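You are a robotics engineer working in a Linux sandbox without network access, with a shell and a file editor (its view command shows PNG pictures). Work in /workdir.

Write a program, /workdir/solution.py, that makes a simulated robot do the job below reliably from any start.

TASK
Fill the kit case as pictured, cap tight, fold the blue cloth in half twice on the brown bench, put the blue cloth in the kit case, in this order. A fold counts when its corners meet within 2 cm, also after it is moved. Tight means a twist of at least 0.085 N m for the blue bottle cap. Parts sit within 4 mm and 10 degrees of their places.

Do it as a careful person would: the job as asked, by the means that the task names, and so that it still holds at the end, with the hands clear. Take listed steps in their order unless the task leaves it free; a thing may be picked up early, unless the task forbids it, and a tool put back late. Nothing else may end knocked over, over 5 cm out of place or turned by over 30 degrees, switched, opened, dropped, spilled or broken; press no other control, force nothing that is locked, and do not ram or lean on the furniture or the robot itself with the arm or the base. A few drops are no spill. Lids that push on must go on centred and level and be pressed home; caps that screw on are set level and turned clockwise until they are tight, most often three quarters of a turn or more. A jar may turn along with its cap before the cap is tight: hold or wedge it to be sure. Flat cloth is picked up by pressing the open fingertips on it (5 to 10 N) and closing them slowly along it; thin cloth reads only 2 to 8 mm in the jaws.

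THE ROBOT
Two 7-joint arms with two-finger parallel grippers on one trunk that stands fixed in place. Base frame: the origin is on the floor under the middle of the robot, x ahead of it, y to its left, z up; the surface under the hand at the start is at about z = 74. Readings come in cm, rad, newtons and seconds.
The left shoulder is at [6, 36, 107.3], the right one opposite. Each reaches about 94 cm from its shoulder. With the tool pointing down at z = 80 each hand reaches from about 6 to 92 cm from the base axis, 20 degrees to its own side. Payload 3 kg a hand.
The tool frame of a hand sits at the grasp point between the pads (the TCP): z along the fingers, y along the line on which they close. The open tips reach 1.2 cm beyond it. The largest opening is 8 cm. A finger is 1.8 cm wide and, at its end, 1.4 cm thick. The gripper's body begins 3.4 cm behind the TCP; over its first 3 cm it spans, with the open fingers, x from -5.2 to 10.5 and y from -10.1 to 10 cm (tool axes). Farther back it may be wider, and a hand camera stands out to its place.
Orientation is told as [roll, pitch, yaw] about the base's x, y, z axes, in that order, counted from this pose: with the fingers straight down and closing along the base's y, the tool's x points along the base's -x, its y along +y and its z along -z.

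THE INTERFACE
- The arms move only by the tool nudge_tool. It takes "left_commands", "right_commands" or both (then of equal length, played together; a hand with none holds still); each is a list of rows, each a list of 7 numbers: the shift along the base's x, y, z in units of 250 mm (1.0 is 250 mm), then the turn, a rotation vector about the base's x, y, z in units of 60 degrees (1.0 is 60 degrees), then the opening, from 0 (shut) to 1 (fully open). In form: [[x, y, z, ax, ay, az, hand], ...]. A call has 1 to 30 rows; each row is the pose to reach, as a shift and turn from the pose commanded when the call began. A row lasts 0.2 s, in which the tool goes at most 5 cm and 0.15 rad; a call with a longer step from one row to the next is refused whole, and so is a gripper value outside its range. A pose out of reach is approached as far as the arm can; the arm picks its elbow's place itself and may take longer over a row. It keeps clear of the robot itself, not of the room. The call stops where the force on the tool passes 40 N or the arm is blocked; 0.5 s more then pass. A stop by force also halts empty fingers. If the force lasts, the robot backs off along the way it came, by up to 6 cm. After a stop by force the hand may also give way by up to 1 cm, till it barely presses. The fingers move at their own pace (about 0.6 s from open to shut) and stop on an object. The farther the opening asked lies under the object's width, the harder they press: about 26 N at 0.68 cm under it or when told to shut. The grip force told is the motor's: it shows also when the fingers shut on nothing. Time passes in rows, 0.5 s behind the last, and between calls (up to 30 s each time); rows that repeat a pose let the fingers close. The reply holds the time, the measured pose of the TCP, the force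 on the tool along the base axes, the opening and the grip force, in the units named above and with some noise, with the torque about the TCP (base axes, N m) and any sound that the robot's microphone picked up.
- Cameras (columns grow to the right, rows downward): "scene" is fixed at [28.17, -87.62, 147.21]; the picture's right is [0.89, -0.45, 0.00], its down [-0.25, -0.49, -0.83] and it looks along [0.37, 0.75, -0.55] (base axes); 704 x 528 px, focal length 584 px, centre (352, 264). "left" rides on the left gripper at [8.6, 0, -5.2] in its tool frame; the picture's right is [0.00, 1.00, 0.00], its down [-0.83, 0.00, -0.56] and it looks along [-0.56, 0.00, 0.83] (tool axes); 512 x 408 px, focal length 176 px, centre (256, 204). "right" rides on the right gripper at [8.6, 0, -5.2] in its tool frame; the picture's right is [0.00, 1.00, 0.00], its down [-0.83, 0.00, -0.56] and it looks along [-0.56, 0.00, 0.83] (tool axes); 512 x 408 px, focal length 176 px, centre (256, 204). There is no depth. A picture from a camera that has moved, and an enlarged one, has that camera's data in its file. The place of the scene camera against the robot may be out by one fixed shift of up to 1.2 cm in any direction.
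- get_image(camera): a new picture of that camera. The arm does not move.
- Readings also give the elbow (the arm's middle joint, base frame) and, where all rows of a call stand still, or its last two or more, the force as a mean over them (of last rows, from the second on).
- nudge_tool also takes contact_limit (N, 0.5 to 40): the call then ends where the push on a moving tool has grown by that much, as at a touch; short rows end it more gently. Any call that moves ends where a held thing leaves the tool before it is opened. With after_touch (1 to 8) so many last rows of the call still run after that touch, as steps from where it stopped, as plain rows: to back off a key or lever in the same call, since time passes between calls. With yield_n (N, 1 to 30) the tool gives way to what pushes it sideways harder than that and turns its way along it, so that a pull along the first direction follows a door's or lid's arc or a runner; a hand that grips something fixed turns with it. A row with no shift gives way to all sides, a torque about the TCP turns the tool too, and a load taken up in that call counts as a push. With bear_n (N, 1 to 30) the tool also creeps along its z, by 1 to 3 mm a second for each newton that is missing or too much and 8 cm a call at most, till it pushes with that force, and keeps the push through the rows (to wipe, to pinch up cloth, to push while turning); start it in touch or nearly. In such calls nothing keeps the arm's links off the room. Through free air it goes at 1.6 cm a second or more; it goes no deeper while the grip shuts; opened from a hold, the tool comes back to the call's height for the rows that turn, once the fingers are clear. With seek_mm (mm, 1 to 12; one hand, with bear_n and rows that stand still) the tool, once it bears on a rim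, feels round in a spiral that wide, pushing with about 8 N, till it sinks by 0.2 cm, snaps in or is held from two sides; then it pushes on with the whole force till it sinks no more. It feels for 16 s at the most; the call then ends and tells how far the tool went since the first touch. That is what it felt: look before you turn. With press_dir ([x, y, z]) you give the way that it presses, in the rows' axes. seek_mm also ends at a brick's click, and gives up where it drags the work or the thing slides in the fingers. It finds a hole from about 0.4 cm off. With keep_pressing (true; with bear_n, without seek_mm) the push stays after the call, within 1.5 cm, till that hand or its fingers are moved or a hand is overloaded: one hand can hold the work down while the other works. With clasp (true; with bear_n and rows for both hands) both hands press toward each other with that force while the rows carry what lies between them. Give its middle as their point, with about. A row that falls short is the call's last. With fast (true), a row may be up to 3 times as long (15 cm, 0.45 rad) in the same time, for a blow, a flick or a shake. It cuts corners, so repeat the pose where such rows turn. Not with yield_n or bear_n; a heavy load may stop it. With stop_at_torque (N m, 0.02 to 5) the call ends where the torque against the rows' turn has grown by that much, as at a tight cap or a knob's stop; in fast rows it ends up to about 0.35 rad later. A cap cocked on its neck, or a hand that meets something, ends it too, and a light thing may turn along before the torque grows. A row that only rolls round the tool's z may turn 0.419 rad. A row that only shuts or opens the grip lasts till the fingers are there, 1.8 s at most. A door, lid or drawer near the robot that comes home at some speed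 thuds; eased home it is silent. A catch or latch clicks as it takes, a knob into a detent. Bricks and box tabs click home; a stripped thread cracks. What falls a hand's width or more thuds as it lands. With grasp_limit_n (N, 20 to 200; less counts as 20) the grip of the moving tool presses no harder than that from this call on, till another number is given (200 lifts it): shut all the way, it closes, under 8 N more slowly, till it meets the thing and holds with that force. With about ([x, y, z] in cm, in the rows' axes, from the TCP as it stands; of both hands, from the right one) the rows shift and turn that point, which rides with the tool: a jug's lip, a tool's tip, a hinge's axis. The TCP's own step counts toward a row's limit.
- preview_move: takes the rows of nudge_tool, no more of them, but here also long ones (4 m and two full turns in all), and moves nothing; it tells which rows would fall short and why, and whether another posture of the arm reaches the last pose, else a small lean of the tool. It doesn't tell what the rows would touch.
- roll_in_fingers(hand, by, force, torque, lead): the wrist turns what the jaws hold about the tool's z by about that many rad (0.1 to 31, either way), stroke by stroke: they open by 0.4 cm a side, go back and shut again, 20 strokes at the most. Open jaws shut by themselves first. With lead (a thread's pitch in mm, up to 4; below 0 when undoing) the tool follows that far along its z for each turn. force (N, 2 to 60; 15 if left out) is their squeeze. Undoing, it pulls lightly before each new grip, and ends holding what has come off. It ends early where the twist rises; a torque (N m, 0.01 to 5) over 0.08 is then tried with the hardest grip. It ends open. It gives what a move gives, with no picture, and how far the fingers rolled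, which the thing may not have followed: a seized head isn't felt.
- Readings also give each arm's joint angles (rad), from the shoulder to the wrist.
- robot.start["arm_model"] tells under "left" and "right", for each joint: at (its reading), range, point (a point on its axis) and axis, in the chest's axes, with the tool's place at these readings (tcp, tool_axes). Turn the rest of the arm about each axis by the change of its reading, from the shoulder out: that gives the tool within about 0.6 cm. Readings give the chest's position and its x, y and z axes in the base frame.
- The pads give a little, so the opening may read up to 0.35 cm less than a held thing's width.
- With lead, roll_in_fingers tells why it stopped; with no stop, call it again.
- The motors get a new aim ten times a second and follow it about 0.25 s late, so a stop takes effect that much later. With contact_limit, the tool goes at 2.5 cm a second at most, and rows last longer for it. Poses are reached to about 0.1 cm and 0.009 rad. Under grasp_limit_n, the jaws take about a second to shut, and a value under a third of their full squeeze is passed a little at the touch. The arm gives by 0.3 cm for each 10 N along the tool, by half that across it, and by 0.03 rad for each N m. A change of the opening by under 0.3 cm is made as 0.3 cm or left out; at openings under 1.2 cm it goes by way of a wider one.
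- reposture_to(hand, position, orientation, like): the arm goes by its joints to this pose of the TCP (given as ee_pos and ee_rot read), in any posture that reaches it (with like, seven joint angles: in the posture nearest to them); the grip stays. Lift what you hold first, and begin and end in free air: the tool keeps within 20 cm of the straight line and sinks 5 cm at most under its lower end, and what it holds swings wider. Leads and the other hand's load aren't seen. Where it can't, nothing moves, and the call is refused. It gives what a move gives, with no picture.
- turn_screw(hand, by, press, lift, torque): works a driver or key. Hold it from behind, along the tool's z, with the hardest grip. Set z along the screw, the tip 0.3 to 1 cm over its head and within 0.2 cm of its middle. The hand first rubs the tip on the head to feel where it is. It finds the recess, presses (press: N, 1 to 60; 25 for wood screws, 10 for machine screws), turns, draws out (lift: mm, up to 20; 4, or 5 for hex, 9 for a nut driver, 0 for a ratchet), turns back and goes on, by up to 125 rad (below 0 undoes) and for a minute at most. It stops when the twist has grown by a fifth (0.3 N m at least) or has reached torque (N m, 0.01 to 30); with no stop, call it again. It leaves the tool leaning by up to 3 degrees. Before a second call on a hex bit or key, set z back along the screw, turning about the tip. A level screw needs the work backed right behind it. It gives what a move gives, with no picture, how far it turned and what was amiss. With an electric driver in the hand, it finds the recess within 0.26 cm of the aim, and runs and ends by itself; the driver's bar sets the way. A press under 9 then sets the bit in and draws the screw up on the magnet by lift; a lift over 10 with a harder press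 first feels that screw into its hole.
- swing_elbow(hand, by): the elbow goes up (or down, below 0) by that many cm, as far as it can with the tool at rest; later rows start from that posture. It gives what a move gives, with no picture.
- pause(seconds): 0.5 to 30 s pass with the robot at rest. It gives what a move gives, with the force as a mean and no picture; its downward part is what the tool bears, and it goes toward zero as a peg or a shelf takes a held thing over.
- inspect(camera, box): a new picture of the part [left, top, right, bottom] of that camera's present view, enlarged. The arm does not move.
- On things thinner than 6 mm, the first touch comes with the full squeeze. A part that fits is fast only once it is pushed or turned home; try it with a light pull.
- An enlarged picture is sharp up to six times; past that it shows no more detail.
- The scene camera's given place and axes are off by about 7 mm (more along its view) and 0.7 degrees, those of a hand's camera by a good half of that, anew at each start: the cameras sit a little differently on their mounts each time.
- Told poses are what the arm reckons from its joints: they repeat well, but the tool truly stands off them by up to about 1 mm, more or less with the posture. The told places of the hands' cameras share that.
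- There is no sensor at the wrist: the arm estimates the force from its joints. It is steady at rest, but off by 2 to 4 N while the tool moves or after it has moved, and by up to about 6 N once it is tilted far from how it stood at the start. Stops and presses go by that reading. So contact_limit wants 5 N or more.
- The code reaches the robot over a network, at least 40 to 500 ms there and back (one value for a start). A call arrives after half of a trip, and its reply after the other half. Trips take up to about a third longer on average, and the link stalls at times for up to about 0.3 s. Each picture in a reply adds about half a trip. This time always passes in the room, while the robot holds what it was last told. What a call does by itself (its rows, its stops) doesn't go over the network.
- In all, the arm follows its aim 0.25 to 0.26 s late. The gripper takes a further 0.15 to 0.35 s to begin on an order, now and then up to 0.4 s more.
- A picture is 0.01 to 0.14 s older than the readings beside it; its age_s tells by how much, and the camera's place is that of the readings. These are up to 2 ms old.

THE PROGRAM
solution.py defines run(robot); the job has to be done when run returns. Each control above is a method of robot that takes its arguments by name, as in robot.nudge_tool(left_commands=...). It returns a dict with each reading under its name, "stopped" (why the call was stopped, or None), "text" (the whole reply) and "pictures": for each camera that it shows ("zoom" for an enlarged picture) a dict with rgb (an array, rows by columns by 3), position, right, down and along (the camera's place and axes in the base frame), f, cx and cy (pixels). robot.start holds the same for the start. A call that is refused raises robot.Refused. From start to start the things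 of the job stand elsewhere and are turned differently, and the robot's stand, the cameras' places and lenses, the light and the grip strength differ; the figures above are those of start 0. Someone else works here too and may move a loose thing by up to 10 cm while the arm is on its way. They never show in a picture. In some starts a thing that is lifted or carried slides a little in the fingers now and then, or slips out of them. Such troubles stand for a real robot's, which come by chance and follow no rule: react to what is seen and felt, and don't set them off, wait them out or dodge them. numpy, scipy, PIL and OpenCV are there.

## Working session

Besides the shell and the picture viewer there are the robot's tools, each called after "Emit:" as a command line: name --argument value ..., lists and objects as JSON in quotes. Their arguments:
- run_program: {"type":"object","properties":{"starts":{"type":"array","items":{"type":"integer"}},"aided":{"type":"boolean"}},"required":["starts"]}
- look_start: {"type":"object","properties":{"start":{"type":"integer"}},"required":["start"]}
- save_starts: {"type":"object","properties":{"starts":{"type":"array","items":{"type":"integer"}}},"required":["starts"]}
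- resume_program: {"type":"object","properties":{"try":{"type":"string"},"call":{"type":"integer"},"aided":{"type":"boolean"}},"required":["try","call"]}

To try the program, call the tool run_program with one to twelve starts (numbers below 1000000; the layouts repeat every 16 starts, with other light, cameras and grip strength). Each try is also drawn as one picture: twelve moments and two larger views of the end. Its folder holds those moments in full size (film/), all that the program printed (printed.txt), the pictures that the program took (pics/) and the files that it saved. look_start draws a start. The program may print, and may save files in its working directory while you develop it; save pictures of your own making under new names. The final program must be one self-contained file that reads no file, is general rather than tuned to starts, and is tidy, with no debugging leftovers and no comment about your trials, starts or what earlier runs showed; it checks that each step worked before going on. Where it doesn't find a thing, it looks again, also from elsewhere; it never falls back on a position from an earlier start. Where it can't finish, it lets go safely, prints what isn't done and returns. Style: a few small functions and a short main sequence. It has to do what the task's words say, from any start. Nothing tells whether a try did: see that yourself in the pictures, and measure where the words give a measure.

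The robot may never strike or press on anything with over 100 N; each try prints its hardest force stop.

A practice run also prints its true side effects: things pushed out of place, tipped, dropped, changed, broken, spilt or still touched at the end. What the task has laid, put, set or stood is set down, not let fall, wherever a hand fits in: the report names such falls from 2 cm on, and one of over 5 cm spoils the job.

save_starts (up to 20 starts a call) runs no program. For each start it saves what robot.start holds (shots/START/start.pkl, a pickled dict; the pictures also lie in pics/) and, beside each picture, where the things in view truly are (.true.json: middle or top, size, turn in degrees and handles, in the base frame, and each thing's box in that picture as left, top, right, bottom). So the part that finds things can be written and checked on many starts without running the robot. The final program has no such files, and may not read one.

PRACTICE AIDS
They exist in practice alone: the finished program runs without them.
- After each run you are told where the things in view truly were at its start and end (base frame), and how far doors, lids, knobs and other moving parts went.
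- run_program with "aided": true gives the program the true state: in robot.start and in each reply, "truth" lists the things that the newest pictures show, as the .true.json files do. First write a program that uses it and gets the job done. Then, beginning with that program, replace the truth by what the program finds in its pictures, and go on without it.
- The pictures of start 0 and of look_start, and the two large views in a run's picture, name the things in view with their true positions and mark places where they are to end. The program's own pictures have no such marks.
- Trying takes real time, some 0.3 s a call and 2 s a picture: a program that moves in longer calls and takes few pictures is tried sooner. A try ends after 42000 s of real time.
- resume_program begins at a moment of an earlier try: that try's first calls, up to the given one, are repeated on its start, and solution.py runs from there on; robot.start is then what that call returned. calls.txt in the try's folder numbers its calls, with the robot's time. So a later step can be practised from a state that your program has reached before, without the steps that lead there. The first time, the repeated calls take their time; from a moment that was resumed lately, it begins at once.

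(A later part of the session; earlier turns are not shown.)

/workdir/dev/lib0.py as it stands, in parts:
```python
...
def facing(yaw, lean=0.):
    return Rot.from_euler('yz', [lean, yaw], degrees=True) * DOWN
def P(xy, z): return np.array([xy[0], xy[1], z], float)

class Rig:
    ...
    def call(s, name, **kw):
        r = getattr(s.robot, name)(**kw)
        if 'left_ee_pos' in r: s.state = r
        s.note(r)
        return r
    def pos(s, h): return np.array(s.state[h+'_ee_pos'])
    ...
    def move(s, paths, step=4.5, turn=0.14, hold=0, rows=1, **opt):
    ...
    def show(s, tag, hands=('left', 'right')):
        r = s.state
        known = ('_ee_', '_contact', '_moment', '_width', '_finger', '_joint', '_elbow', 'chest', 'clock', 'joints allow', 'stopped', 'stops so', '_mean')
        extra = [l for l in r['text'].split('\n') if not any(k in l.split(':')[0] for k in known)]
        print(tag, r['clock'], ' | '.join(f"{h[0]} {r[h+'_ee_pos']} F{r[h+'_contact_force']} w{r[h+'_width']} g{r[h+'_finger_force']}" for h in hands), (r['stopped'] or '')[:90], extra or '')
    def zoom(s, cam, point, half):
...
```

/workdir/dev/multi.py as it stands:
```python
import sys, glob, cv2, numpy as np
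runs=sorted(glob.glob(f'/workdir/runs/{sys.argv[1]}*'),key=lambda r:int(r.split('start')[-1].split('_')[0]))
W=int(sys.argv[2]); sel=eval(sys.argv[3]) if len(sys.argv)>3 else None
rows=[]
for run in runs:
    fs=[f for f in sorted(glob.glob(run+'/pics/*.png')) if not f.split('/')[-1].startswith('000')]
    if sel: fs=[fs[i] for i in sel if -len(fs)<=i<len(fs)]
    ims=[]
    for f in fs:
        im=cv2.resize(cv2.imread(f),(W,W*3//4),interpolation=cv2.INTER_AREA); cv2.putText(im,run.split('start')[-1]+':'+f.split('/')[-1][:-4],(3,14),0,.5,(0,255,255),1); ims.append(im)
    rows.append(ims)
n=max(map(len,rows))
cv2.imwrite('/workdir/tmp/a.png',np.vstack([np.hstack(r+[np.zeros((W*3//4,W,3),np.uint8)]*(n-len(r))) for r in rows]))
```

Emit:
run_program --starts '[0,16,32,48,64,80]' --aided true

```text
start 0: the program ran to its end; ended at 22 s after 13 calls; force stops 0; side effects: none; picture: runs/006_start0/film.png
truly, at the start (base frame, cm): silver dip bottle middle [71.6, 45.4, 77.6], turned 162.0 degrees; red polish pot middle [42.6, 40.7, 76.1], turned 57.0 degrees; round brush middle [70.7, 36.8, 79.2], turned 89.0 degrees; blue bottle cap middle [42.3, 31.1, 74.8], turned 29.0 degrees; white pot lid middle [52.6, 33.1, 74.5], turned 79.0 degrees; blue cloth middle [51.8, 6.5, 74.0], its own corners [[35.5, 21.6, 74.1], [36.8, -8.7, 74.1], [67.1, -8.0, 74.1], [65.9, 22.2, 74.1]], 100% lying open; brown bench top [64.0, 8.0, 74.0], turned -90.0 degrees; kit case top [46.0, -22.0, 74.4], turned -90.0 degrees; brush block middle [70.7, 36.8, 75.2], turned -91.0 degrees; kit case middle [49.0, -22.0, 75.5], turned -90.0 degrees
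truly, at the end (base frame, cm): silver dip bottle middle [71.6, 45.4, 77.6], turned 162.0 degrees; red polish pot middle [42.6, 40.7, 76.1], turned 57.0 degrees; round brush middle [70.7, 36.8, 79.2], turned 89.0 degrees; blue bottle cap middle [42.3, 31.1, 74.8], turned 29.0 degrees; white pot lid middle [52.6, 33.1, 74.5], turned 79.0 degrees; blue cloth middle [47.5, 5.6, 74.4], its own corners [[37.8, 22.7, 74.1], [37.2, -7.6, 74.1], [41.0, -8.6, 74.1], [62.3, 10.1, 74.1]], 62% lying open; brown bench top [64.0, 8.0, 74.0], turned -90.0 degrees; kit case top [46.0, -22.0, 74.4], turned -90.0 degrees; kit case middle [49.0, -22.0, 75.5], turned -90.0 degrees; brush block middle [70.7, 36.8, 75.2], turned -91.0 degrees
variant 0.7 3.5
above 4.2 l [63.54, 20.11, 76.17] F[-0.2, -0.2, -0.3] w3.5 g0.1 | r [64.57, -6.09, 76.17] F[-1.9, 0.6, 0.2] w3.5 g0.0  
press 6.5 l [63.57, 20.14, 75.33] F[-1.7, -1.7, 4.8] w3.5 g0.3 | r [64.59, -6.01, 75.41] F[-1.2, -1.2, 5.4] w3.48 g0.1  
shut 10.5 l [61.84, 20.1, 75.36] F[1.6, -1.0, 4.7] w0.0 g20.9 | r [62.86, -5.97, 75.42] F[0.5, 1.5, 5.5] w0.17 g25.8  
[[37.4, 22.7, 74.1], [37.2, -7.6, 74.1], [62.9, -7.9, 74.0], [64.5, 21.7, 74.1]]
top 14.1 l [47.34, 19.94, 83.68] F[1.6, 0.7, -1.1] w0.0 g20.3 | r [48.44, -6.51, 83.64] F[0.6, -0.8, 1.1] w0.17 g26.0  
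down 16.7 l [39.8, 19.65, 76.09] F[-0.9, -1.2, 0.9] w0.0 g20.3 | r [40.94, -6.5, 76.45] F[0.6, 1.3, 9.3] w0.17 g25.6  
[[37.8, 22.7, 74.1], [37.1, -7.6, 74.1], [40.9, -8.5, 75.1], [62.4, 10.2, 74.1]]
open 19.2 l [37.25, 19.61, 76.53] F[1.4, -0.6, -0.2] w6.98 g0.0 | r [38.35, -6.81, 76.13] F[0.9, 0.6, 0.8] w6.96 g0.1  
up 21.7 l [37.28, 19.63, 90.01] F[0.6, 0.5, -1.0] w6.98 g0.1 | r [38.42, -6.6, 90.06] F[1.6, 0.5, 0.0] w6.96 g0.1  
{'name': 'blue cloth', 'centre': [47.5, 5.6, 74.4], 'corners': [[37.2, -7.6, 74.1], [51.1, -8.5, 75.5], [55.1, 19.2, 75.8], [37.8, 22.7, 74.1]], 'top_z': 76.2, 'own_corners': [[37.8, 22.7, 74.1], [37.2, -7.6, 74.1], [41.0, -8.6, 74.1], [62.3, 10.1, 74.1]], 'lies_open': 0.62}
42.866933822631836

start 16: the program ran to its end; ended at 21 s after 13 calls; force stops 0; side effects: none; picture: runs/006_start16/film.png
truly, at the start (base frame, cm): silver dip bottle middle [71.6, 45.4, 77.6], turned 162.0 degrees; red polish pot middle [42.6, 40.7, 76.1], turned 57.0 degrees; round brush middle [70.7, 36.8, 79.2], turned 89.0 degrees; blue bottle cap middle [42.3, 31.1, 74.8], turned 29.0 degrees; white pot lid middle [52.6, 33.1, 74.5], turned 79.0 degrees; blue cloth middle [51.8, 6.5, 74.0], its own corners [[35.5, 21.6, 74.1], [36.8, -8.7, 74.1], [67.1, -8.0, 74.1], [65.9, 22.2, 74.1]], 100% lying open; brown bench top [64.0, 8.0, 74.0], turned -90.0 degrees; kit case top [46.0, -22.0, 74.4], turned -90.0 degrees; care kit leaflet middle [84.4, -3.9, 87.3], turned -85.0 degrees; kit case middle [49.0, -22.0, 75.5], turned -90.0 degrees; brush block middle [70.7, 36.8, 75.2], turned -91.0 degrees
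truly, at the end (base frame, cm): silver dip bottle middle [71.6, 45.4, 77.6], turned 162.0 degrees; red polish pot middle [42.6, 40.7, 76.1], turned 57.0 degrees; round brush middle [70.7, 36.8, 79.2], turned 89.0 degrees; blue bottle cap middle [42.3, 31.1, 74.8], turned 29.0 degrees; white pot lid middle [52.6, 33.1, 74.5], turned 79.0 degrees; blue cloth middle [43.5, 6.2, 74.3], its own corners [[36.0, 21.5, 74.1], [36.9, -8.6, 74.1], [41.1, -8.3, 74.3], [37.8, 21.2, 75.4]], 48% lying open; brown bench top [64.0, 8.0, 74.0], turned -90.0 degrees; kit case top [46.0, -22.0, 74.4], turned -90.0 degrees; kit case middle [49.0, -22.0, 75.5], turned -90.0 degrees; brush block middle [70.7, 36.8, 75.2], turned -91.0 degrees
variant -0.4 4.0
above 4.1 l [64.43, 20.2, 76.18] F[0.1, 0.5, -0.9] w4.01 g0.1 | r [65.42, -5.99, 76.21] F[-0.1, 0.3, -0.4] w4.0 g0.0  
press 6.6 l [64.41, 20.15, 75.39] F[-1.9, 1.3, 3.3] w4.03 g0.7 | r [65.41, -6.04, 75.29] F[-0.8, -0.6, 3.8] w3.99 g0.0  
shut 10.2 l [62.49, 20.06, 75.36] F[1.3, 2.6, 3.3] w0.21 g20.6 | r [63.41, -6.09, 75.28] F[2.0, 0.1, 2.5] w0.2 g25.1  
[[35.9, 21.5, 74.1], [37.3, -8.7, 74.1], [63.5, -8.0, 74.1], [62.5, 21.8, 74.1]]
top 13.5 l [46.99, 19.86, 83.63] F[-0.2, -0.1, -0.6] w0.21 g20.2 | r [48.27, -6.48, 83.7] F[0.7, 1.3, 0.1] w0.2 g25.0  
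down 16.1 l [39.25, 19.67, 76.19] F[-0.8, -0.7, 0.2] w0.21 g20.6 | r [40.3, -6.65, 76.18] F[0.4, 1.9, 1.8] w0.2 g24.7  
[[36.0, 21.5, 74.1], [36.9, -8.6, 74.1], [40.4, -8.6, 74.9], [39.2, 21.4, 74.9]]
open 18.4 l [36.75, 19.64, 76.5] F[-0.3, 0.8, -1.4] w6.96 g0.1 | r [37.8, -6.68, 76.48] F[0.7, 0.0, -0.5] w7.01 g0.1  
up 20.4 l [36.62, 19.58, 89.98] F[-0.2, 0.6, -0.4] w6.96 g0.1 | r [37.82, -6.65, 90.01] F[1.0, -0.3, 0.0] w7.01 g0.1  
{'name': 'blue cloth', 'centre': [43.5, 6.2, 74.3], 'corners': [[36.0, 21.5, 74.1], [36.9, -8.6, 74.1], [50.6, -8.9, 74.4], [50.3, 20.9, 75.4]], 'top_z': 75.8, 'own_corners': [[36.0, 21.5, 74.1], [36.9, -8.6, 74.1], [41.1, -8.3, 74.3], [37.8, 21.2, 75.4]], 'lies_open': 0.48}
40.761778593063354

start 32: the program ran to its end; ended at 22 s after 13 calls; force stops 0; side effects: none; picture: runs/006_start32/film.png
truly, at the start (base frame, cm): silver dip bottle middle [71.6, 45.4, 77.6], turned 162.0 degrees; red polish pot middle [42.6, 40.7, 76.1], turned 57.0 degrees; round brush middle [70.7, 36.8, 79.2], turned 89.0 degrees; blue bottle cap middle [42.3, 31.1, 74.8], turned 29.0 degrees; white pot lid middle [52.6, 33.1, 74.5], turned 79.0 degrees; blue cloth middle [51.8, 6.5, 74.0], its own corners [[35.5, 21.6, 74.1], [36.8, -8.7, 74.1], [67.1, -8.0, 74.1], [65.9, 22.2, 74.1]], 100% lying open; brown bench top [64.0, 8.0, 74.0], turned -90.0 degrees; kit case top [46.0, -22.0, 74.4], turned -90.0 degrees; brush block middle [70.7, 36.8, 75.2], turned -91.0 degrees; kit case middle [49.0, -22.0, 75.5], turned -90.0 degrees
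truly, at the end (base frame, cm): silver dip bottle middle [71.6, 45.4, 77.6], turned 162.0 degrees; red polish pot middle [42.6, 40.7, 76.1], turned 57.0 degrees; round brush middle [70.7, 36.8, 79.2], turned 89.0 degrees; blue bottle cap middle [42.3, 31.1, 74.8], turned 29.0 degrees; white pot lid middle [52.6, 33.1, 74.5], turned 79.0 degrees; blue cloth middle [43.4, 6.4, 74.3], its own corners [[35.0, 21.5, 74.1], [36.8, -8.6, 74.1], [43.6, -7.9, 74.3], [42.2, 21.3, 74.3]], 48% lying open; brown bench top [64.0, 8.0, 74.0], turned -90.0 degrees; kit case top [46.0, -22.0, 74.4], turned -90.0 degrees; kit case middle [49.0, -22.0, 75.5], turned -90.0 degrees; brush block middle [70.7, 36.8, 75.2], turned -91.0 degrees; care kit leaflet middle [84.4, -3.9, 87.3], turned -85.0 degrees
variant 0.7 5.0
above 4.0 l [62.83, 20.11, 76.24] F[0.9, 0.1, -1.3] w5.02 g0.2 | r [63.91, -6.0, 76.24] F[0.2, 0.2, 0.2] w5.02 g0.1  
press 6.6 l [62.8, 20.09, 75.37] F[-0.3, 0.1, 6.2] w5.02 g0.1 | r [63.81, -6.12, 75.34] F[-1.9, -0.1, 3.7] w5.02 g0.1  
shut 10.6 l [60.34, 20.12, 75.37] F[0.7, 1.3, 4.9] w0.19 g27.6 | r [61.32, -6.14, 75.37] F[2.5, 2.6, 3.8] w0.19 g39.1  
[[35.9, 21.7, 74.1], [37.0, -8.6, 74.1], [62.6, -8.0, 74.0], [61.6, 22.1, 74.0]]
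top 14.3 l [47.81, 19.82, 83.58] F[0.6, -0.6, -0.2] w0.19 g28.0 | r [48.88, -6.51, 83.54] F[-0.8, 2.5, 1.2] w0.19 g39.1  
down 16.7 l [41.19, 19.71, 76.19] F[0.3, 2.1, 0.9] w0.19 g27.9 | r [42.39, -6.59, 76.14] F[-1.0, 2.4, 0.8] w0.19 g39.2  
[[35.1, 21.5, 74.1], [36.7, -8.6, 74.1], [43.6, -8.3, 74.3], [42.5, 21.5, 74.3]]
open 19.4 l [38.83, 19.65, 76.54] F[-0.9, 0.6, 0.8] w6.95 g0.1 | r [39.9, -6.58, 76.6] F[1.1, -0.5, -0.8] w6.99 g0.0  
up 21.9 l [38.79, 19.67, 89.97] F[0.2, 0.5, 0.3] w6.95 g0.1 | r [39.89, -6.65, 89.93] F[-1.0, 1.1, -1.0] w6.99 g0.0  
{'name': 'blue cloth', 'centre': [43.4, 6.4, 74.3], 'corners': [[35.0, 21.5, 74.1], [36.8, -8.6, 74.1], [50.5, -8.6, 74.4], [49.3, 21.3, 75.4]], 'top_z': 75.8, 'own_corners': [[35.0, 21.5, 74.1], [36.8, -8.6, 74.1], [43.6, -7.9, 74.3], [42.2, 21.3, 74.3]], 'lies_open': 0.48}
42.57029891014099

start 48: the program ran to its end; ended at 30 s after 13 calls; force stops 0; side effects: none; picture: runs/006_start48/film.png
truly, at the start (base frame, cm): silver dip bottle middle [71.6, 45.4, 77.6], turned 162.0 degrees; red polish pot middle [42.6, 40.7, 76.1], turned 57.0 degrees; round brush middle [70.7, 36.8, 79.2], turned 89.0 degrees; blue bottle cap middle [42.3, 31.1, 74.8], turned 29.0 degrees; white pot lid middle [52.6, 33.1, 74.5], turned 79.0 degrees; blue cloth middle [51.8, 6.5, 74.0], its own corners [[35.5, 21.6, 74.1], [36.8, -8.7, 74.1], [67.1, -8.0, 74.1], [65.9, 22.2, 74.1]], 100% lying open; brown bench top [64.0, 8.0, 74.0], turned -90.0 degrees; kit case top [46.0, -22.0, 74.4], turned -90.0 degrees; care kit leaflet middle [84.4, -3.9, 87.3], turned -85.0 degrees; brush block middle [70.7, 36.8, 75.2], turned -91.0 degrees; kit case middle [49.0, -22.0, 75.5], turned -90.0 degrees
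truly, at the end (base frame, cm): silver dip bottle middle [71.6, 45.4, 77.6], turned 162.0 degrees; red polish pot middle [42.6, 40.7, 76.1], turned 57.0 degrees; round brush middle [70.7, 36.8, 79.2], turned 89.0 degrees; blue bottle cap middle [42.3, 31.1, 74.8], turned 29.0 degrees; white pot lid middle [52.6, 33.1, 74.5], turned 79.0 degrees; blue cloth middle [52.0, 6.5, 74.0], its own corners [[35.8, 21.6, 74.1], [37.2, -8.7, 74.1], [67.0, -7.9, 74.1], [65.8, 22.1, 74.1]], 100% lying open; brown bench top [64.0, 8.0, 74.0], turned -90.0 degrees; kit case top [46.0, -22.0, 74.4], turned -90.0 degrees; kit case middle [49.0, -22.0, 75.5], turned -90.0 degrees; brush block middle [70.7, 36.8, 75.2], turned -91.0 degrees
variant -0.4 2.5
above 4.2 l [65.17, 20.22, 76.18] F[1.1, -0.5, 0.1] w2.5 g0.1 | r [66.15, -6.01, 76.22] F[1.6, 0.6, -2.1] w2.5 g0.1  
press 6.8 l [65.14, 20.15, 75.38] F[-1.4, 0.3, 4.8] w2.53 g0.2 | r [66.2, -6.01, 75.34] F[0.9, 1.6, 1.7] w2.5 g0.0  
shut 17.1 l [63.94, 20.13, 75.4] F[2.1, 0.5, 4.1] w0.18 g0.1 | r [65.02, -6.04, 75.37] F[2.2, -0.7, 4.8] w0.16 g0.0  
[[35.8, 21.6, 74.1], [37.2, -8.7, 74.1], [66.7, -8.0, 74.0], [65.3, 22.2, 74.0]]
top 21.3 l [46.69, 19.88, 83.54] F[0.6, -0.6, -0.3] w0.0 g17.1 | r [47.72, -6.44, 83.53] F[0.4, -1.5, -0.4] w0.0 g17.3  
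down 24.2 l [37.62, 19.6, 76.25] F[0.6, 1.2, 1.3] w0.0 g17.3 | r [38.75, -6.65, 76.28] F[1.3, 0.2, 1.6] w0.0 g17.5  
[[35.8, 21.6, 74.1], [37.2, -8.7, 74.1], [67.0, -7.9, 74.1], [65.8, 22.1, 74.1]]
open 27.0 l [35.22, 19.61, 76.46] F[2.7, 0.3, -0.6] w7.02 g0.1 | r [36.35, -6.74, 76.44] F[1.8, 1.4, -0.9] w7.02 g0.1  
up 29.6 l [35.14, 19.56, 90.05] F[-0.2, 0.2, -0.1] w7.02 g0.1 | r [36.31, -6.73, 90.03] F[0.1, -0.5, 0.1] w7.02 g0.1  
{'name': 'blue cloth', 'centre': [52.0, 6.5, 74.0], 'corners': [[35.8, 21.6, 74.1], [37.2, -8.7, 74.1], [67.0, -7.9, 74.1], [65.8, 22.1, 74.1]], 'top_z': 74.2, 'own_corners': [[35.8, 21.6, 74.1], [37.2, -8.7, 74.1], [67.0, -7.9, 74.1], [65.8, 22.1, 74.1]], 'lies_open': 1.0}
42.976011514663696

start 64: the program ran to its end; ended at 38 s after 13 calls; force stops 0; side effects: none; picture: runs/006_start64/film.png
truly, at the start (base frame, cm): silver dip bottle middle [71.6, 45.4, 77.6], turned 162.0 degrees; red polish pot middle [42.6, 40.7, 76.1], turned 57.0 degrees; round brush middle [70.7, 36.8, 79.2], turned 89.0 degrees; blue bottle cap middle [42.3, 31.1, 74.8], turned 29.0 degrees; white pot lid middle [52.6, 33.1, 74.5], turned 79.0 degrees; blue cloth middle [51.8, 6.5, 74.0], its own corners [[35.5, 21.6, 74.1], [36.8, -8.7, 74.1], [67.1, -8.0, 74.1], [65.9, 22.2, 74.1]], 100% lying open; brown bench top [64.0, 8.0, 74.0], turned -90.0 degrees; kit case top [46.0, -22.0, 74.4], turned -90.0 degrees; kit case middle [49.0, -22.0, 75.5], turned -90.0 degrees; care kit leaflet middle [84.4, -3.9, 87.3], turned -85.0 degrees; brush block middle [70.7, 36.8, 75.2], turned -91.0 degrees
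truly, at the end (base frame, cm): silver dip bottle middle [71.6, 45.4, 77.6], turned 162.0 degrees; red polish pot middle [42.6, 40.7, 76.1], turned 57.0 degrees; round brush middle [70.7, 36.8, 79.2], turned 89.0 degrees; blue bottle cap middle [42.3, 31.1, 74.8], turned 29.0 degrees; white pot lid middle [52.6, 33.1, 74.5], turned 79.0 degrees; blue cloth middle [52.0, 6.5, 74.0], its own corners [[35.8, 21.6, 74.1], [37.2, -8.7, 74.1], [67.0, -7.9, 74.1], [66.0, 22.0, 74.1]], 100% lying open; brown bench top [64.0, 8.0, 74.0], turned -90.0 degrees; kit case top [46.0, -22.0, 74.4], turned -90.0 degrees; kit case middle [49.0, -22.0, 75.5], turned -90.0 degrees; brush block middle [70.7, 36.8, 75.2], turned -91.0 degrees
variant 0.7 2.2
above 4.1 l [64.22, 20.16, 76.2] F[0.1, -1.0, 1.1] w2.2 g0.1 | r [65.18, -6.02, 76.18] F[0.2, -1.8, 1.6] w2.2 g0.1  
press 6.5 l [64.19, 20.17, 75.31] F[-0.7, -2.3, 5.1] w2.2 g0.3 | r [65.26, -6.01, 75.37] F[-0.3, -0.5, 6.1] w2.2 g0.0  
shut 27.5 l [63.19, 20.14, 75.33] F[2.7, -1.5, 4.7] w0.18 g0.1 | r [64.22, -6.07, 75.4] F[2.2, -0.4, 5.7] w0.11 g0.0  
[[35.8, 21.6, 74.1], [37.2, -8.7, 74.1], [66.6, -8.0, 74.0], [65.4, 22.2, 74.1]]
top 30.7 l [46.79, 19.85, 83.65] F[1.1, -3.0, 0.9] w0.0 g25.3 | r [47.99, -6.54, 83.54] F[-0.2, -1.8, 0.4] w0.0 g24.1  
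down 33.1 l [38.53, 19.62, 76.19] F[-1.1, -0.5, 1.7] w0.0 g25.2 | r [39.57, -6.57, 76.25] F[0.3, -0.8, 2.0] w0.0 g25.1  
[[35.8, 21.6, 74.1], [37.2, -8.7, 74.1], [67.0, -7.9, 74.1], [66.0, 22.0, 74.1]]
open 35.4 l [36.05, 19.61, 76.5] F[-0.1, -1.6, 0.9] w6.98 g0.0 | r [37.18, -6.63, 76.54] F[0.9, -1.3, 2.4] w6.98 g0.2  
up 37.4 l [35.95, 19.58, 89.99] F[1.4, -1.7, 0.8] w6.98 g0.0 | r [37.04, -6.77, 89.97] F[0.2, -0.5, 1.0] w6.98 g0.0  
{'name': 'blue cloth', 'centre': [52.0, 6.5, 74.0], 'corners': [[35.8, 21.6, 74.1], [37.2, -8.7, 74.1], [67.0, -7.9, 74.1], [66.0, 22.0, 74.1]], 'top_z': 74.2, 'own_corners': [[35.8, 21.6, 74.1], [37.2, -8.7, 74.1], [67.0, -7.9, 74.1], [66.0, 22.0, 74.1]], 'lies_open': 1.0}
60.63537073135376

start 80: the program ran to its end; ended at 22 s after 13 calls; force stops 0; side effects: none; picture: runs/006_start80/film.png
truly, at the start (base frame, cm): silver dip bottle middle [71.6, 45.4, 77.6], turned 162.0 degrees; red polish pot middle [42.6, 40.7, 76.1], turned 57.0 degrees; round brush middle [70.7, 36.8, 79.2], turned 89.0 degrees; blue bottle cap middle [42.3, 31.1, 74.8], turned 29.0 degrees; white pot lid middle [52.6, 33.1, 74.5], turned 79.0 degrees; blue cloth middle [51.8, 6.5, 74.0], its own corners [[35.5, 21.6, 74.1], [36.8, -8.7, 74.1], [67.1, -8.0, 74.1], [65.9, 22.2, 74.1]], 100% lying open; brown bench top [64.0, 8.0, 74.0], turned -90.0 degrees; kit case top [46.0, -22.0, 74.4], turned -90.0 degrees; brush block middle [70.7, 36.8, 75.2], turned -91.0 degrees; care kit leaflet middle [84.4, -3.9, 87.3], turned -85.0 degrees; kit case middle [49.0, -22.0, 75.5], turned -90.0 degrees
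truly, at the end (base frame, cm): silver dip bottle middle [71.6, 45.4, 77.6], turned 162.0 degrees; red polish pot middle [42.6, 40.7, 76.1], turned 57.0 degrees; round brush middle [70.7, 36.8, 79.2], turned 89.0 degrees; blue bottle cap middle [42.3, 31.1, 74.8], turned 29.0 degrees; white pot lid middle [52.6, 33.1, 74.5], turned 79.0 degrees; blue cloth middle [43.4, 6.2, 74.2], its own corners [[35.8, 21.7, 74.1], [36.6, -8.5, 74.1], [40.7, -8.4, 74.3], [40.1, 20.8, 74.3]], 49% lying open; brown bench top [64.0, 8.0, 74.0], turned -90.0 degrees; kit case top [46.0, -22.0, 74.4], turned -90.0 degrees; kit case middle [49.0, -22.0, 75.5], turned -90.0 degrees; brush block middle [70.7, 36.8, 75.2], turned -91.0 degrees; care kit leaflet middle [84.4, -3.9, 87.3], turned -85.0 degrees
variant -0.4 6.0
above 4.0 l [63.36, 20.08, 76.24] F[0.6, -0.1, -0.1] w6.0 g0.0 | r [64.43, -6.0, 76.26] F[-0.5, -1.4, 3.5] w6.0 g0.0  
press 6.6 l [63.45, 20.15, 75.35] F[-0.6, 0.7, 3.8] w6.0 g0.6 | r [64.44, -6.06, 75.36] F[-2.5, -1.0, 7.0] w6.02 g1.0  
shut 10.8 l [60.47, 20.14, 75.35] F[2.2, -1.1, 3.8] w0.25 g6.1 | r [61.53, -6.08, 75.37] F[2.6, 0.0, 5.4] w0.29 g4.5  
[[36.1, 21.7, 74.1], [37.3, -8.6, 74.1], [61.6, -7.6, 74.1], [60.5, 21.5, 75.1]]
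top 14.4 l [47.69, 19.89, 83.62] F[1.2, -0.6, -0.8] w0.23 g6.0 | r [48.8, -6.47, 83.54] F[-0.5, -0.5, 2.0] w0.21 g34.0  
down 16.8 l [41.19, 19.67, 76.2] F[0.4, -0.4, 1.4] w0.25 g5.4 | r [42.24, -6.53, 76.25] F[0.6, -0.7, 2.3] w0.21 g33.8  
[[35.8, 21.6, 74.1], [36.6, -8.5, 74.1], [42.3, -8.2, 74.8], [41.2, 21.1, 75.9]]
open 19.5 l [38.77, 19.6, 76.52] F[0.3, -0.1, 0.1] w7.01 g0.1 | r [39.84, -6.73, 76.41] F[-1.8, -0.5, 0.0] w7.01 g0.2  
up 22.0 l [38.63, 19.7, 90.03] F[0.6, 0.1, -0.4] w7.01 g0.0 | r [39.79, -6.72, 90.02] F[-0.9, 0.9, 0.4] w7.01 g0.1  
{'name': 'blue cloth', 'centre': [43.4, 6.2, 74.2], 'corners': [[35.8, 21.7, 74.1], [36.6, -8.5, 74.1], [50.3, -8.8, 74.3], [49.8, 21.0, 75.5]], 'top_z': 75.7, 'own_corners': [[35.8, 21.7, 74.1], [36.6, -8.5, 74.1], [40.7, -8.4, 74.3], [40.1, 20.8, 74.3]], 'lies_open': 0.49}
46.04044055938721
```

```bash
cd /workdir && python3 dev/multi.py 006 260
```

```text
(no output)
```

View /workdir/tmp/a.png

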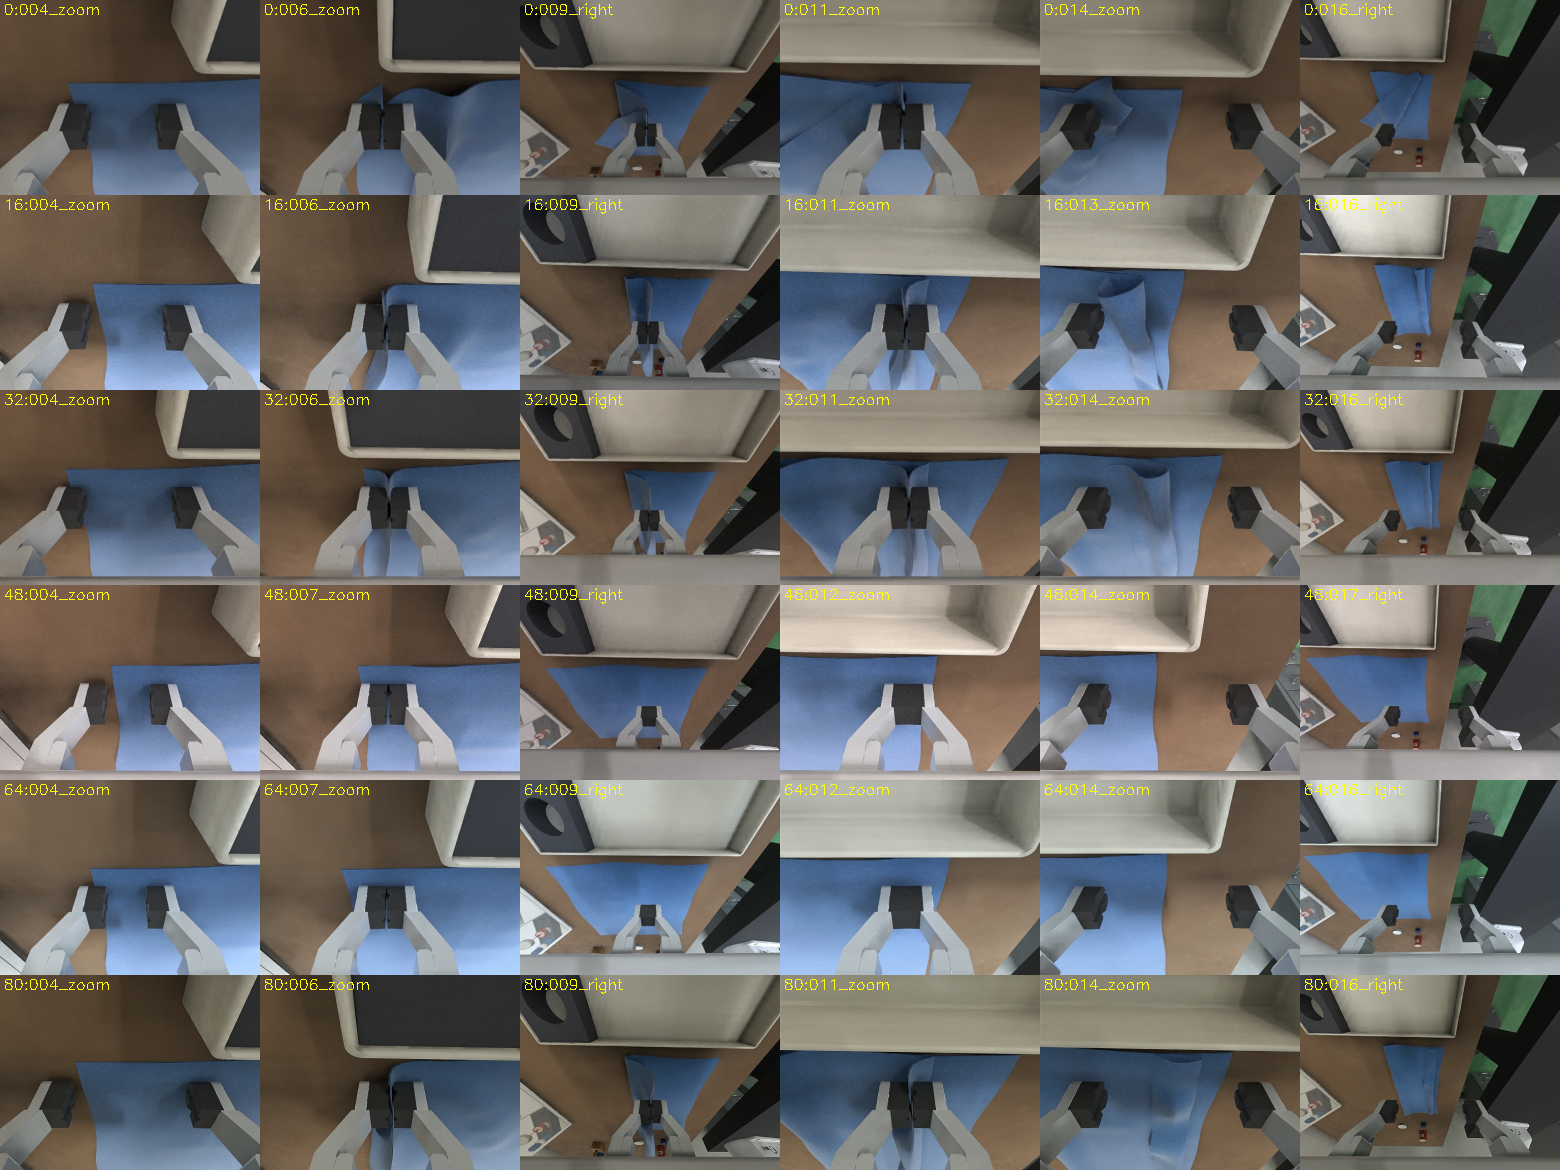

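```bash
cd /workdir/dev && cat >> lib0.py <<'E'

import os, builtins
VAR = int(os.getcwd().split('start')[-1].split('_')[0])//16
_log = open('log.txt', 'w')
def print(*a): builtins.print(*a, file=_log, flush=True)
E
cat > e1.py <<'E'
def run(robot):
    g = Rig(robot); t0 = time.time()
    e, O = [(-0.4, 4.5), (0.7, 4.5), (-0.4, 6.), (0.7, 5.5)][VAR]
    print('variant', e, O)
    c = np.array(g.truth['blue cloth']['own_corners'])[:, :2]
    nl, nr, fr, fl = c
    u = (fl-nl)/np.linalg.norm(fl-nl); v = (nl-nr)/np.linalg.norm(nl-nr)
    mid = P(c.mean(0), 80)
    y = np.degrees(np.arctan2(u[1], u[0]))
    R = {'left': facing(y-90), 'right': facing(y+90)}
    s = 2.5
    a = {'left': nl+(e+O/2)*u-s*v, 'right': nr+(e+O/2)*u+s*v}
    g.move({h: [(P(a[h], 95), R[h], O), (P(a[h], 76.2), R[h], O)] for h in a})
    g.move({h: [(P(a[h], 75.15), R[h], O)] for h in a}, step=.15, hold=1)
    Z = lambda h: g.call('inspect', camera=h, box=[128,150,384,354])
    T = lambda: print(g.truth['blue cloth']['own_corners'], g.truth['blue cloth']['top_z'], g.truth['blue cloth']['lies_open'])
    a1 = {h: a[h]+u*O/2+(-.2 if h=='left' else .2)*v for h in a}
    g.move({h: [(g.pos(h)+P(u*O/2, 0), None, 0)] for h in a}, rows=10, hold=3); g.show('shut')
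    L = 30.3-e-O
    def path(pts, **kw): g.move({h: [(P(a1[h]+u*x, 75.3+z), R[h], 0) for x, z in pts] for h in a}, **kw)
    path([(0,3),(4,15),(0,L+1),(-8,L+1)], step=2, hold=4); g.show('hang')
    g.zoom('scene', mid, 30); T()
    path([(1,L-4),(15,L-18)], step=1.5); g.show('half')
    g.call('get_image', camera='right'); T()
    c = np.array(g.truth['blue cloth']['own_corners'])[:, :2]
    b = {'left': c[3]+(e+O)*u-(s+.2)*v, 'right': c[2]+(e+O)*u+(s+.2)*v}
    g.move({h: [(P(b[h]+u*x, 75.3+z), R[h], 0) for x, z in [(8,6.5),(3,4),(0,.6)]] for h in a}, step=1.5); g.show('down')
    Z('right'); T()
    g.move({h: [(P(b[h]-2.7*u, 75.9), None, 6)] for h in a}, rows=8); g.show('open')
    Z('right')
    g.move({h: [(P(b[h]-2.7*u, 90), None, 6)] for h in a}, step=2)
    g.call('get_image', camera='right'); T()
E
cat lib0.py e1.py > ../solution.py
```

```text
(no output)
```

Emit:
run_program --starts '[0,16,32,48]' --aided true

```text
start 0: the program ran to its end; ended at 32 s after 13 calls; force stops 0; side effects: none; picture: runs/007_start0/film.png
truly, at the start (base frame, cm): silver dip bottle middle [71.6, 45.4, 77.6], turned 162.0 degrees; red polish pot middle [42.6, 40.7, 76.1], turned 57.0 degrees; round brush middle [70.7, 36.8, 79.2], turned 89.0 degrees; blue bottle cap middle [42.3, 31.1, 74.8], turned 29.0 degrees; white pot lid middle [52.6, 33.1, 74.5], turned 79.0 degrees; blue cloth middle [51.8, 6.5, 74.0], its own corners [[35.5, 21.6, 74.1], [36.8, -8.7, 74.1], [67.1, -8.0, 74.1], [65.9, 22.2, 74.1]], 100% lying open; brown bench top [64.0, 8.0, 74.0], turned -90.0 degrees; kit case top [46.0, -22.0, 74.4], turned -90.0 degrees; brush block middle [70.7, 36.8, 75.2], turned -91.0 degrees; kit case middle [49.0, -22.0, 75.5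], turned -90.0 degrees
truly, at the end (base frame, cm): silver dip bottle middle [71.6, 45.4, 77.6], turned 162.0 degrees; red polish pot middle [42.6, 40.7, 76.1], turned 57.0 degrees; round brush middle [70.7, 36.8, 79.2], turned 89.0 degrees; blue bottle cap middle [42.3, 31.1, 74.8], turned 29.0 degrees; white pot lid middle [52.6, 33.1, 74.5], turned 79.0 degrees; blue cloth middle [41.3, 5.8, 74.2], its own corners [[35.4, 20.7, 74.3], [36.1, -8.7, 74.4], [33.8, -9.3, 74.1], [33.3, 20.9, 74.1]], 53% lying open; brown bench top [64.0, 8.0, 74.0], turned -90.0 degrees; kit case top [46.0, -22.0, 74.4], turned -90.0 degrees; kit case middle [49.0, -22.0, 75.5], turned -90.0 degrees; brush block middle [70.7, 36.8, 75.2], turned -91.0 degrees

start 16: the program ran to its end; ended at 30 s after 13 calls; force stops 2, the hardest at 54 N; side effects: none; picture: runs/007_start16/film.png
truly, at the start (base frame, cm): silver dip bottle middle [71.6, 45.4, 77.6], turned 162.0 degrees; red polish pot middle [42.6, 40.7, 76.1], turned 57.0 degrees; round brush middle [70.7, 36.8, 79.2], turned 89.0 degrees; blue bottle cap middle [42.3, 31.1, 74.8], turned 29.0 degrees; white pot lid middle [52.6, 33.1, 74.5], turned 79.0 degrees; blue cloth middle [51.8, 6.5, 74.0], its own corners [[35.5, 21.6, 74.1], [36.8, -8.7, 74.1], [67.1, -8.0, 74.1], [65.9, 22.2, 74.1]], 100% lying open; brown bench top [64.0, 8.0, 74.0], turned -90.0 degrees; kit case top [46.0, -22.0, 74.4], turned -90.0 degrees; care kit leaflet middle [84.4, -3.9, 87.3], turned -85.0 degrees; kit case middle [49.0, -22.0, 75.5], turned -90.0 degrees; brush block middle [70.7, 36.8, 75.2], turned -91.0 degrees
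truly, at the end (base frame, cm): silver dip bottle middle [71.6, 45.4, 77.6], turned 162.0 degrees; red polish pot middle [42.6, 40.7, 76.1], turned 57.0 degrees; round brush middle [70.7, 36.8, 79.2], turned 89.0 degrees; blue bottle cap middle [42.3, 31.1, 74.8], turned 29.0 degrees; white pot lid middle [52.6, 33.1, 74.5], turned 79.0 degrees; blue cloth middle [51.5, 6.4, 74.0], its own corners [[35.8, 21.2, 74.1], [36.5, -8.4, 74.1], [66.6, -8.2, 74.1], [65.6, 22.1, 74.1]], 100% lying open; brown bench top [64.0, 8.0, 74.0], turned -90.0 degrees; kit case top [46.0, -22.0, 74.4], turned -90.0 degrees; care kit leaflet middle [90.4, -3.3, 87.3], turned -90.0 degrees; brush block middle [70.7, 36.8, 75.2], turned -91.0 degrees; kit case middle [49.0, -22.0, 75.5], turned -90.0 degrees

start 32: the program ran to its end; ended at 30 s after 13 calls; force stops 1, the hardest at 52 N; side effects: none; picture: runs/007_start32/film.png
truly, at the start (base frame, cm): silver dip bottle middle [71.6, 45.4, 77.6], turned 162.0 degrees; red polish pot middle [42.6, 40.7, 76.1], turned 57.0 degrees; round brush middle [70.7, 36.8, 79.2], turned 89.0 degrees; blue bottle cap middle [42.3, 31.1, 74.8], turned 29.0 degrees; white pot lid middle [52.6, 33.1, 74.5], turned 79.0 degrees; blue cloth middle [51.8, 6.5, 74.0], its own corners [[35.5, 21.6, 74.1], [36.8, -8.7, 74.1], [67.1, -8.0, 74.1], [65.9, 22.2, 74.1]], 100% lying open; brown bench top [64.0, 8.0, 74.0], turned -90.0 degrees; kit case top [46.0, -22.0, 74.4], turned -90.0 degrees; brush block middle [70.7, 36.8, 75.2], turned -91.0 degrees; kit case middle [49.0, -22.0, 75.5], turned -90.0 degrees
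truly, at the end (base frame, cm): silver dip bottle middle [71.6, 45.4, 77.6], turned 162.0 degrees; red polish pot middle [42.6, 40.7, 76.1], turned 57.0 degrees; round brush middle [70.7, 36.8, 79.2], turned 89.0 degrees; blue bottle cap middle [42.3, 31.1, 74.8], turned 29.0 degrees; white pot lid middle [52.6, 33.1, 74.5], turned 79.0 degrees; blue cloth middle [43.4, 5.9, 74.3], its own corners [[38.9, 20.1, 75.4], [39.7, -8.3, 74.2], [35.6, -9.2, 74.1], [35.0, 21.0, 74.1]], 55% lying open; brown bench top [64.0, 8.0, 74.0], turned -90.0 degrees; kit case top [46.0, -22.0, 74.4], turned -90.0 degrees; kit case middle [49.0, -22.0, 75.5], turned -90.0 degrees; brush block middle [70.7, 36.8, 75.2], turned -91.0 degrees

start 48: the program ran to its end; ended at 31 s after 13 calls; force stops 1, the hardest at 60 N; side effects: none; picture: runs/007_start48/film.png
truly, at the start (base frame, cm): silver dip bottle middle [71.6, 45.4, 77.6], turned 162.0 degrees; red polish pot middle [42.6, 40.7, 76.1], turned 57.0 degrees; round brush middle [70.7, 36.8, 79.2], turned 89.0 degrees; blue bottle cap middle [42.3, 31.1, 74.8], turned 29.0 degrees; white pot lid middle [52.6, 33.1, 74.5], turned 79.0 degrees; blue cloth middle [51.8, 6.5, 74.0], its own corners [[35.5, 21.6, 74.1], [36.8, -8.7, 74.1], [67.1, -8.0, 74.1], [65.9, 22.2, 74.1]], 100% lying open; brown bench top [64.0, 8.0, 74.0], turned -90.0 degrees; kit case top [46.0, -22.0, 74.4], turned -90.0 degrees; care kit leaflet middle [84.4, -3.9, 87.3], turned -85.0 degrees; brush block middle [70.7, 36.8, 75.2], turned -91.0 degrees; kit case middle [49.0, -22.0, 75.5], turned -90.0 degrees
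truly, at the end (base frame, cm): silver dip bottle middle [71.6, 45.4, 77.6], turned 162.0 degrees; red polish pot middle [42.6, 40.7, 76.1], turned 57.0 degrees; round brush middle [70.7, 36.8, 79.2], turned 89.0 degrees; blue bottle cap middle [42.3, 31.1, 74.8], turned 29.0 degrees; white pot lid middle [52.6, 33.1, 74.5], turned 79.0 degrees; blue cloth middle [44.3, 5.2, 74.5], its own corners [[44.2, 20.4, 74.2], [41.0, -8.2, 74.2], [37.4, -9.6, 74.1], [37.8, 20.2, 74.1]], 55% lying open; brown bench top [64.0, 8.0, 74.0], turned -90.0 degrees; kit case top [46.0, -22.0, 74.4], turned -90.0 degrees; kit case middle [49.0, -22.0, 75.5], turned -90.0 degrees; brush block middle [70.7, 36.8, 75.2], turned -91.0 degrees; care kit leaflet middle [84.4, -3.9, 87.3], turned -85.0 degrees
```

```bash
cd /workdir && python3 dev/multi.py 007 300; grep -v -e ^hang -e ^half -e ^open -h runs/007*/log.txt
```

```text
variant -0.4 4.5
shut 10.7 l [39.77, 19.23, 75.32] F[-6.7, 0.8, 21.2] w0.24 g6.1 | r [40.79, -6.04, 75.39] F[-0.6, 1.2, 2.8] w0.26 g2.6  
[[31.6, 21.1, 101.0], [32.1, -8.4, 101.1], [34.6, -8.9, 74.1], [32.2, 21.1, 74.2]] 102.5 0.1
[[54.6, 21.7, 82.3], [55.1, -7.8, 82.3], [34.0, -9.2, 74.1], [33.1, 20.9, 74.1]] 83.7 0.79
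down 26.3 l [37.23, 18.29, 75.84] F[1.2, -0.8, 1.4] w0.24 g5.9 | r [37.92, -6.42, 75.92] F[0.2, 0.2, 1.3] w0.22 g25.9  
[[37.2, 20.7, 74.6], [37.3, -8.7, 74.8], [33.8, -9.3, 74.1], [33.3, 20.9, 74.1]] 76.2 0.53
[[35.4, 20.7, 74.3], [36.1, -8.7, 74.4], [33.8, -9.3, 74.1], [33.3, 20.9, 74.1]] 75.6 0.53
variant 0.7 4.5
shut 10.1 l [40.88, 19.19, 75.38] F[-1.0, 2.4, 0.6] w0.03 g0.4 | r [41.87, -6.08, 75.33] F[-1.5, -0.8, -0.1] w0.0 g3.5  
[[35.8, 21.2, 74.1], [36.5, -8.4, 74.1], [66.6, -8.2, 74.1], [65.6, 22.1, 74.1]] 74.2 1.0
[[35.8, 21.2, 74.1], [36.5, -8.4, 74.1], [66.6, -8.2, 74.1], [65.6, 22.1, 74.1]] 74.2 1.0
down 24.8 l [76.84, 19.74, 80.7] F[1.1, 0.8, -0.7] w0.03 g0.0 | r [77.79, -5.04, 81.27] F[-3.8, 1.7, 3.3] w0.0 g3.5 stopped in row 20 (right hand): the force on the tool passed its limit at 52 N (the readin 
[[35.8, 21.2, 74.1], [36.5, -8.4, 74.1], [66.6, -8.2, 74.1], [65.6, 22.1, 74.1]] 74.2 1.0
[[35.8, 21.2, 74.1], [36.5, -8.4, 74.1], [66.6, -8.2, 74.1], [65.6, 22.1, 74.1]] 74.2 1.0
variant -0.4 6.0
shut 9.7 l [41.32, 19.22, 75.4] F[-0.3, -2.0, 2.2] w0.19 g38.8 | r [42.33, -6.08, 75.39] F[1.7, 3.1, 0.4] w0.19 g39.1 stopped in row 13 (left hand): the force on the tool passed its limit at 52 N (the reading 
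[[33.1, 20.3, 100.8], [33.7, -7.7, 98.8], [35.5, -8.8, 74.1], [33.9, 21.3, 74.3]] 101.0 0.1
[[56.1, 20.7, 81.9], [56.7, -7.4, 79.9], [35.8, -9.2, 74.1], [35.0, 21.0, 74.1]] 82.1 0.79
down 24.4 l [40.63, 18.41, 75.98] F[-0.7, -0.3, 1.3] w0.19 g39.1 | r [41.25, -6.37, 75.94] F[0.5, 1.0, 0.7] w0.19 g38.7  
[[40.6, 19.8, 75.9], [40.6, -8.3, 74.2], [35.6, -9.2, 74.1], [35.0, 21.0, 74.1]] 76.1 0.54
[[38.9, 20.1, 75.4], [39.7, -8.3, 74.2], [35.6, -9.2, 74.1], [35.0, 21.0, 74.1]] 76.3 0.55
variant 0.7 5.5
shut 10.4 l [41.88, 19.31, 75.42] F[-1.2, 0.1, 0.0] w0.22 g4.8 | r [42.99, -5.96, 75.38] F[0.1, 1.7, 3.8] w0.22 g21.6  
[[33.3, 21.3, 97.5], [34.2, -8.5, 98.0], [37.5, -9.5, 74.1], [36.6, 20.7, 74.1]] 100.7 0.16
[[56.0, 21.7, 78.7], [57.2, -8.0, 79.1], [37.5, -9.7, 74.1], [37.2, 20.3, 74.1]] 81.8 0.76
down 25.1 l [43.49, 17.65, 75.87] F[-0.2, -0.5, 1.6] w0.24 g4.9 | r [43.63, -6.91, 75.94] F[0.1, 1.3, 0.1] w0.22 g21.8  
[[44.1, 20.2, 74.0], [42.3, -8.9, 74.2], [37.5, -9.7, 74.1], [37.8, 20.2, 74.1]] 77.0 0.55
[[44.2, 20.4, 74.2], [41.0, -8.2, 74.2], [37.4, -9.6, 74.1], [37.8, 20.2, 74.1]] 76.7 0.55
```

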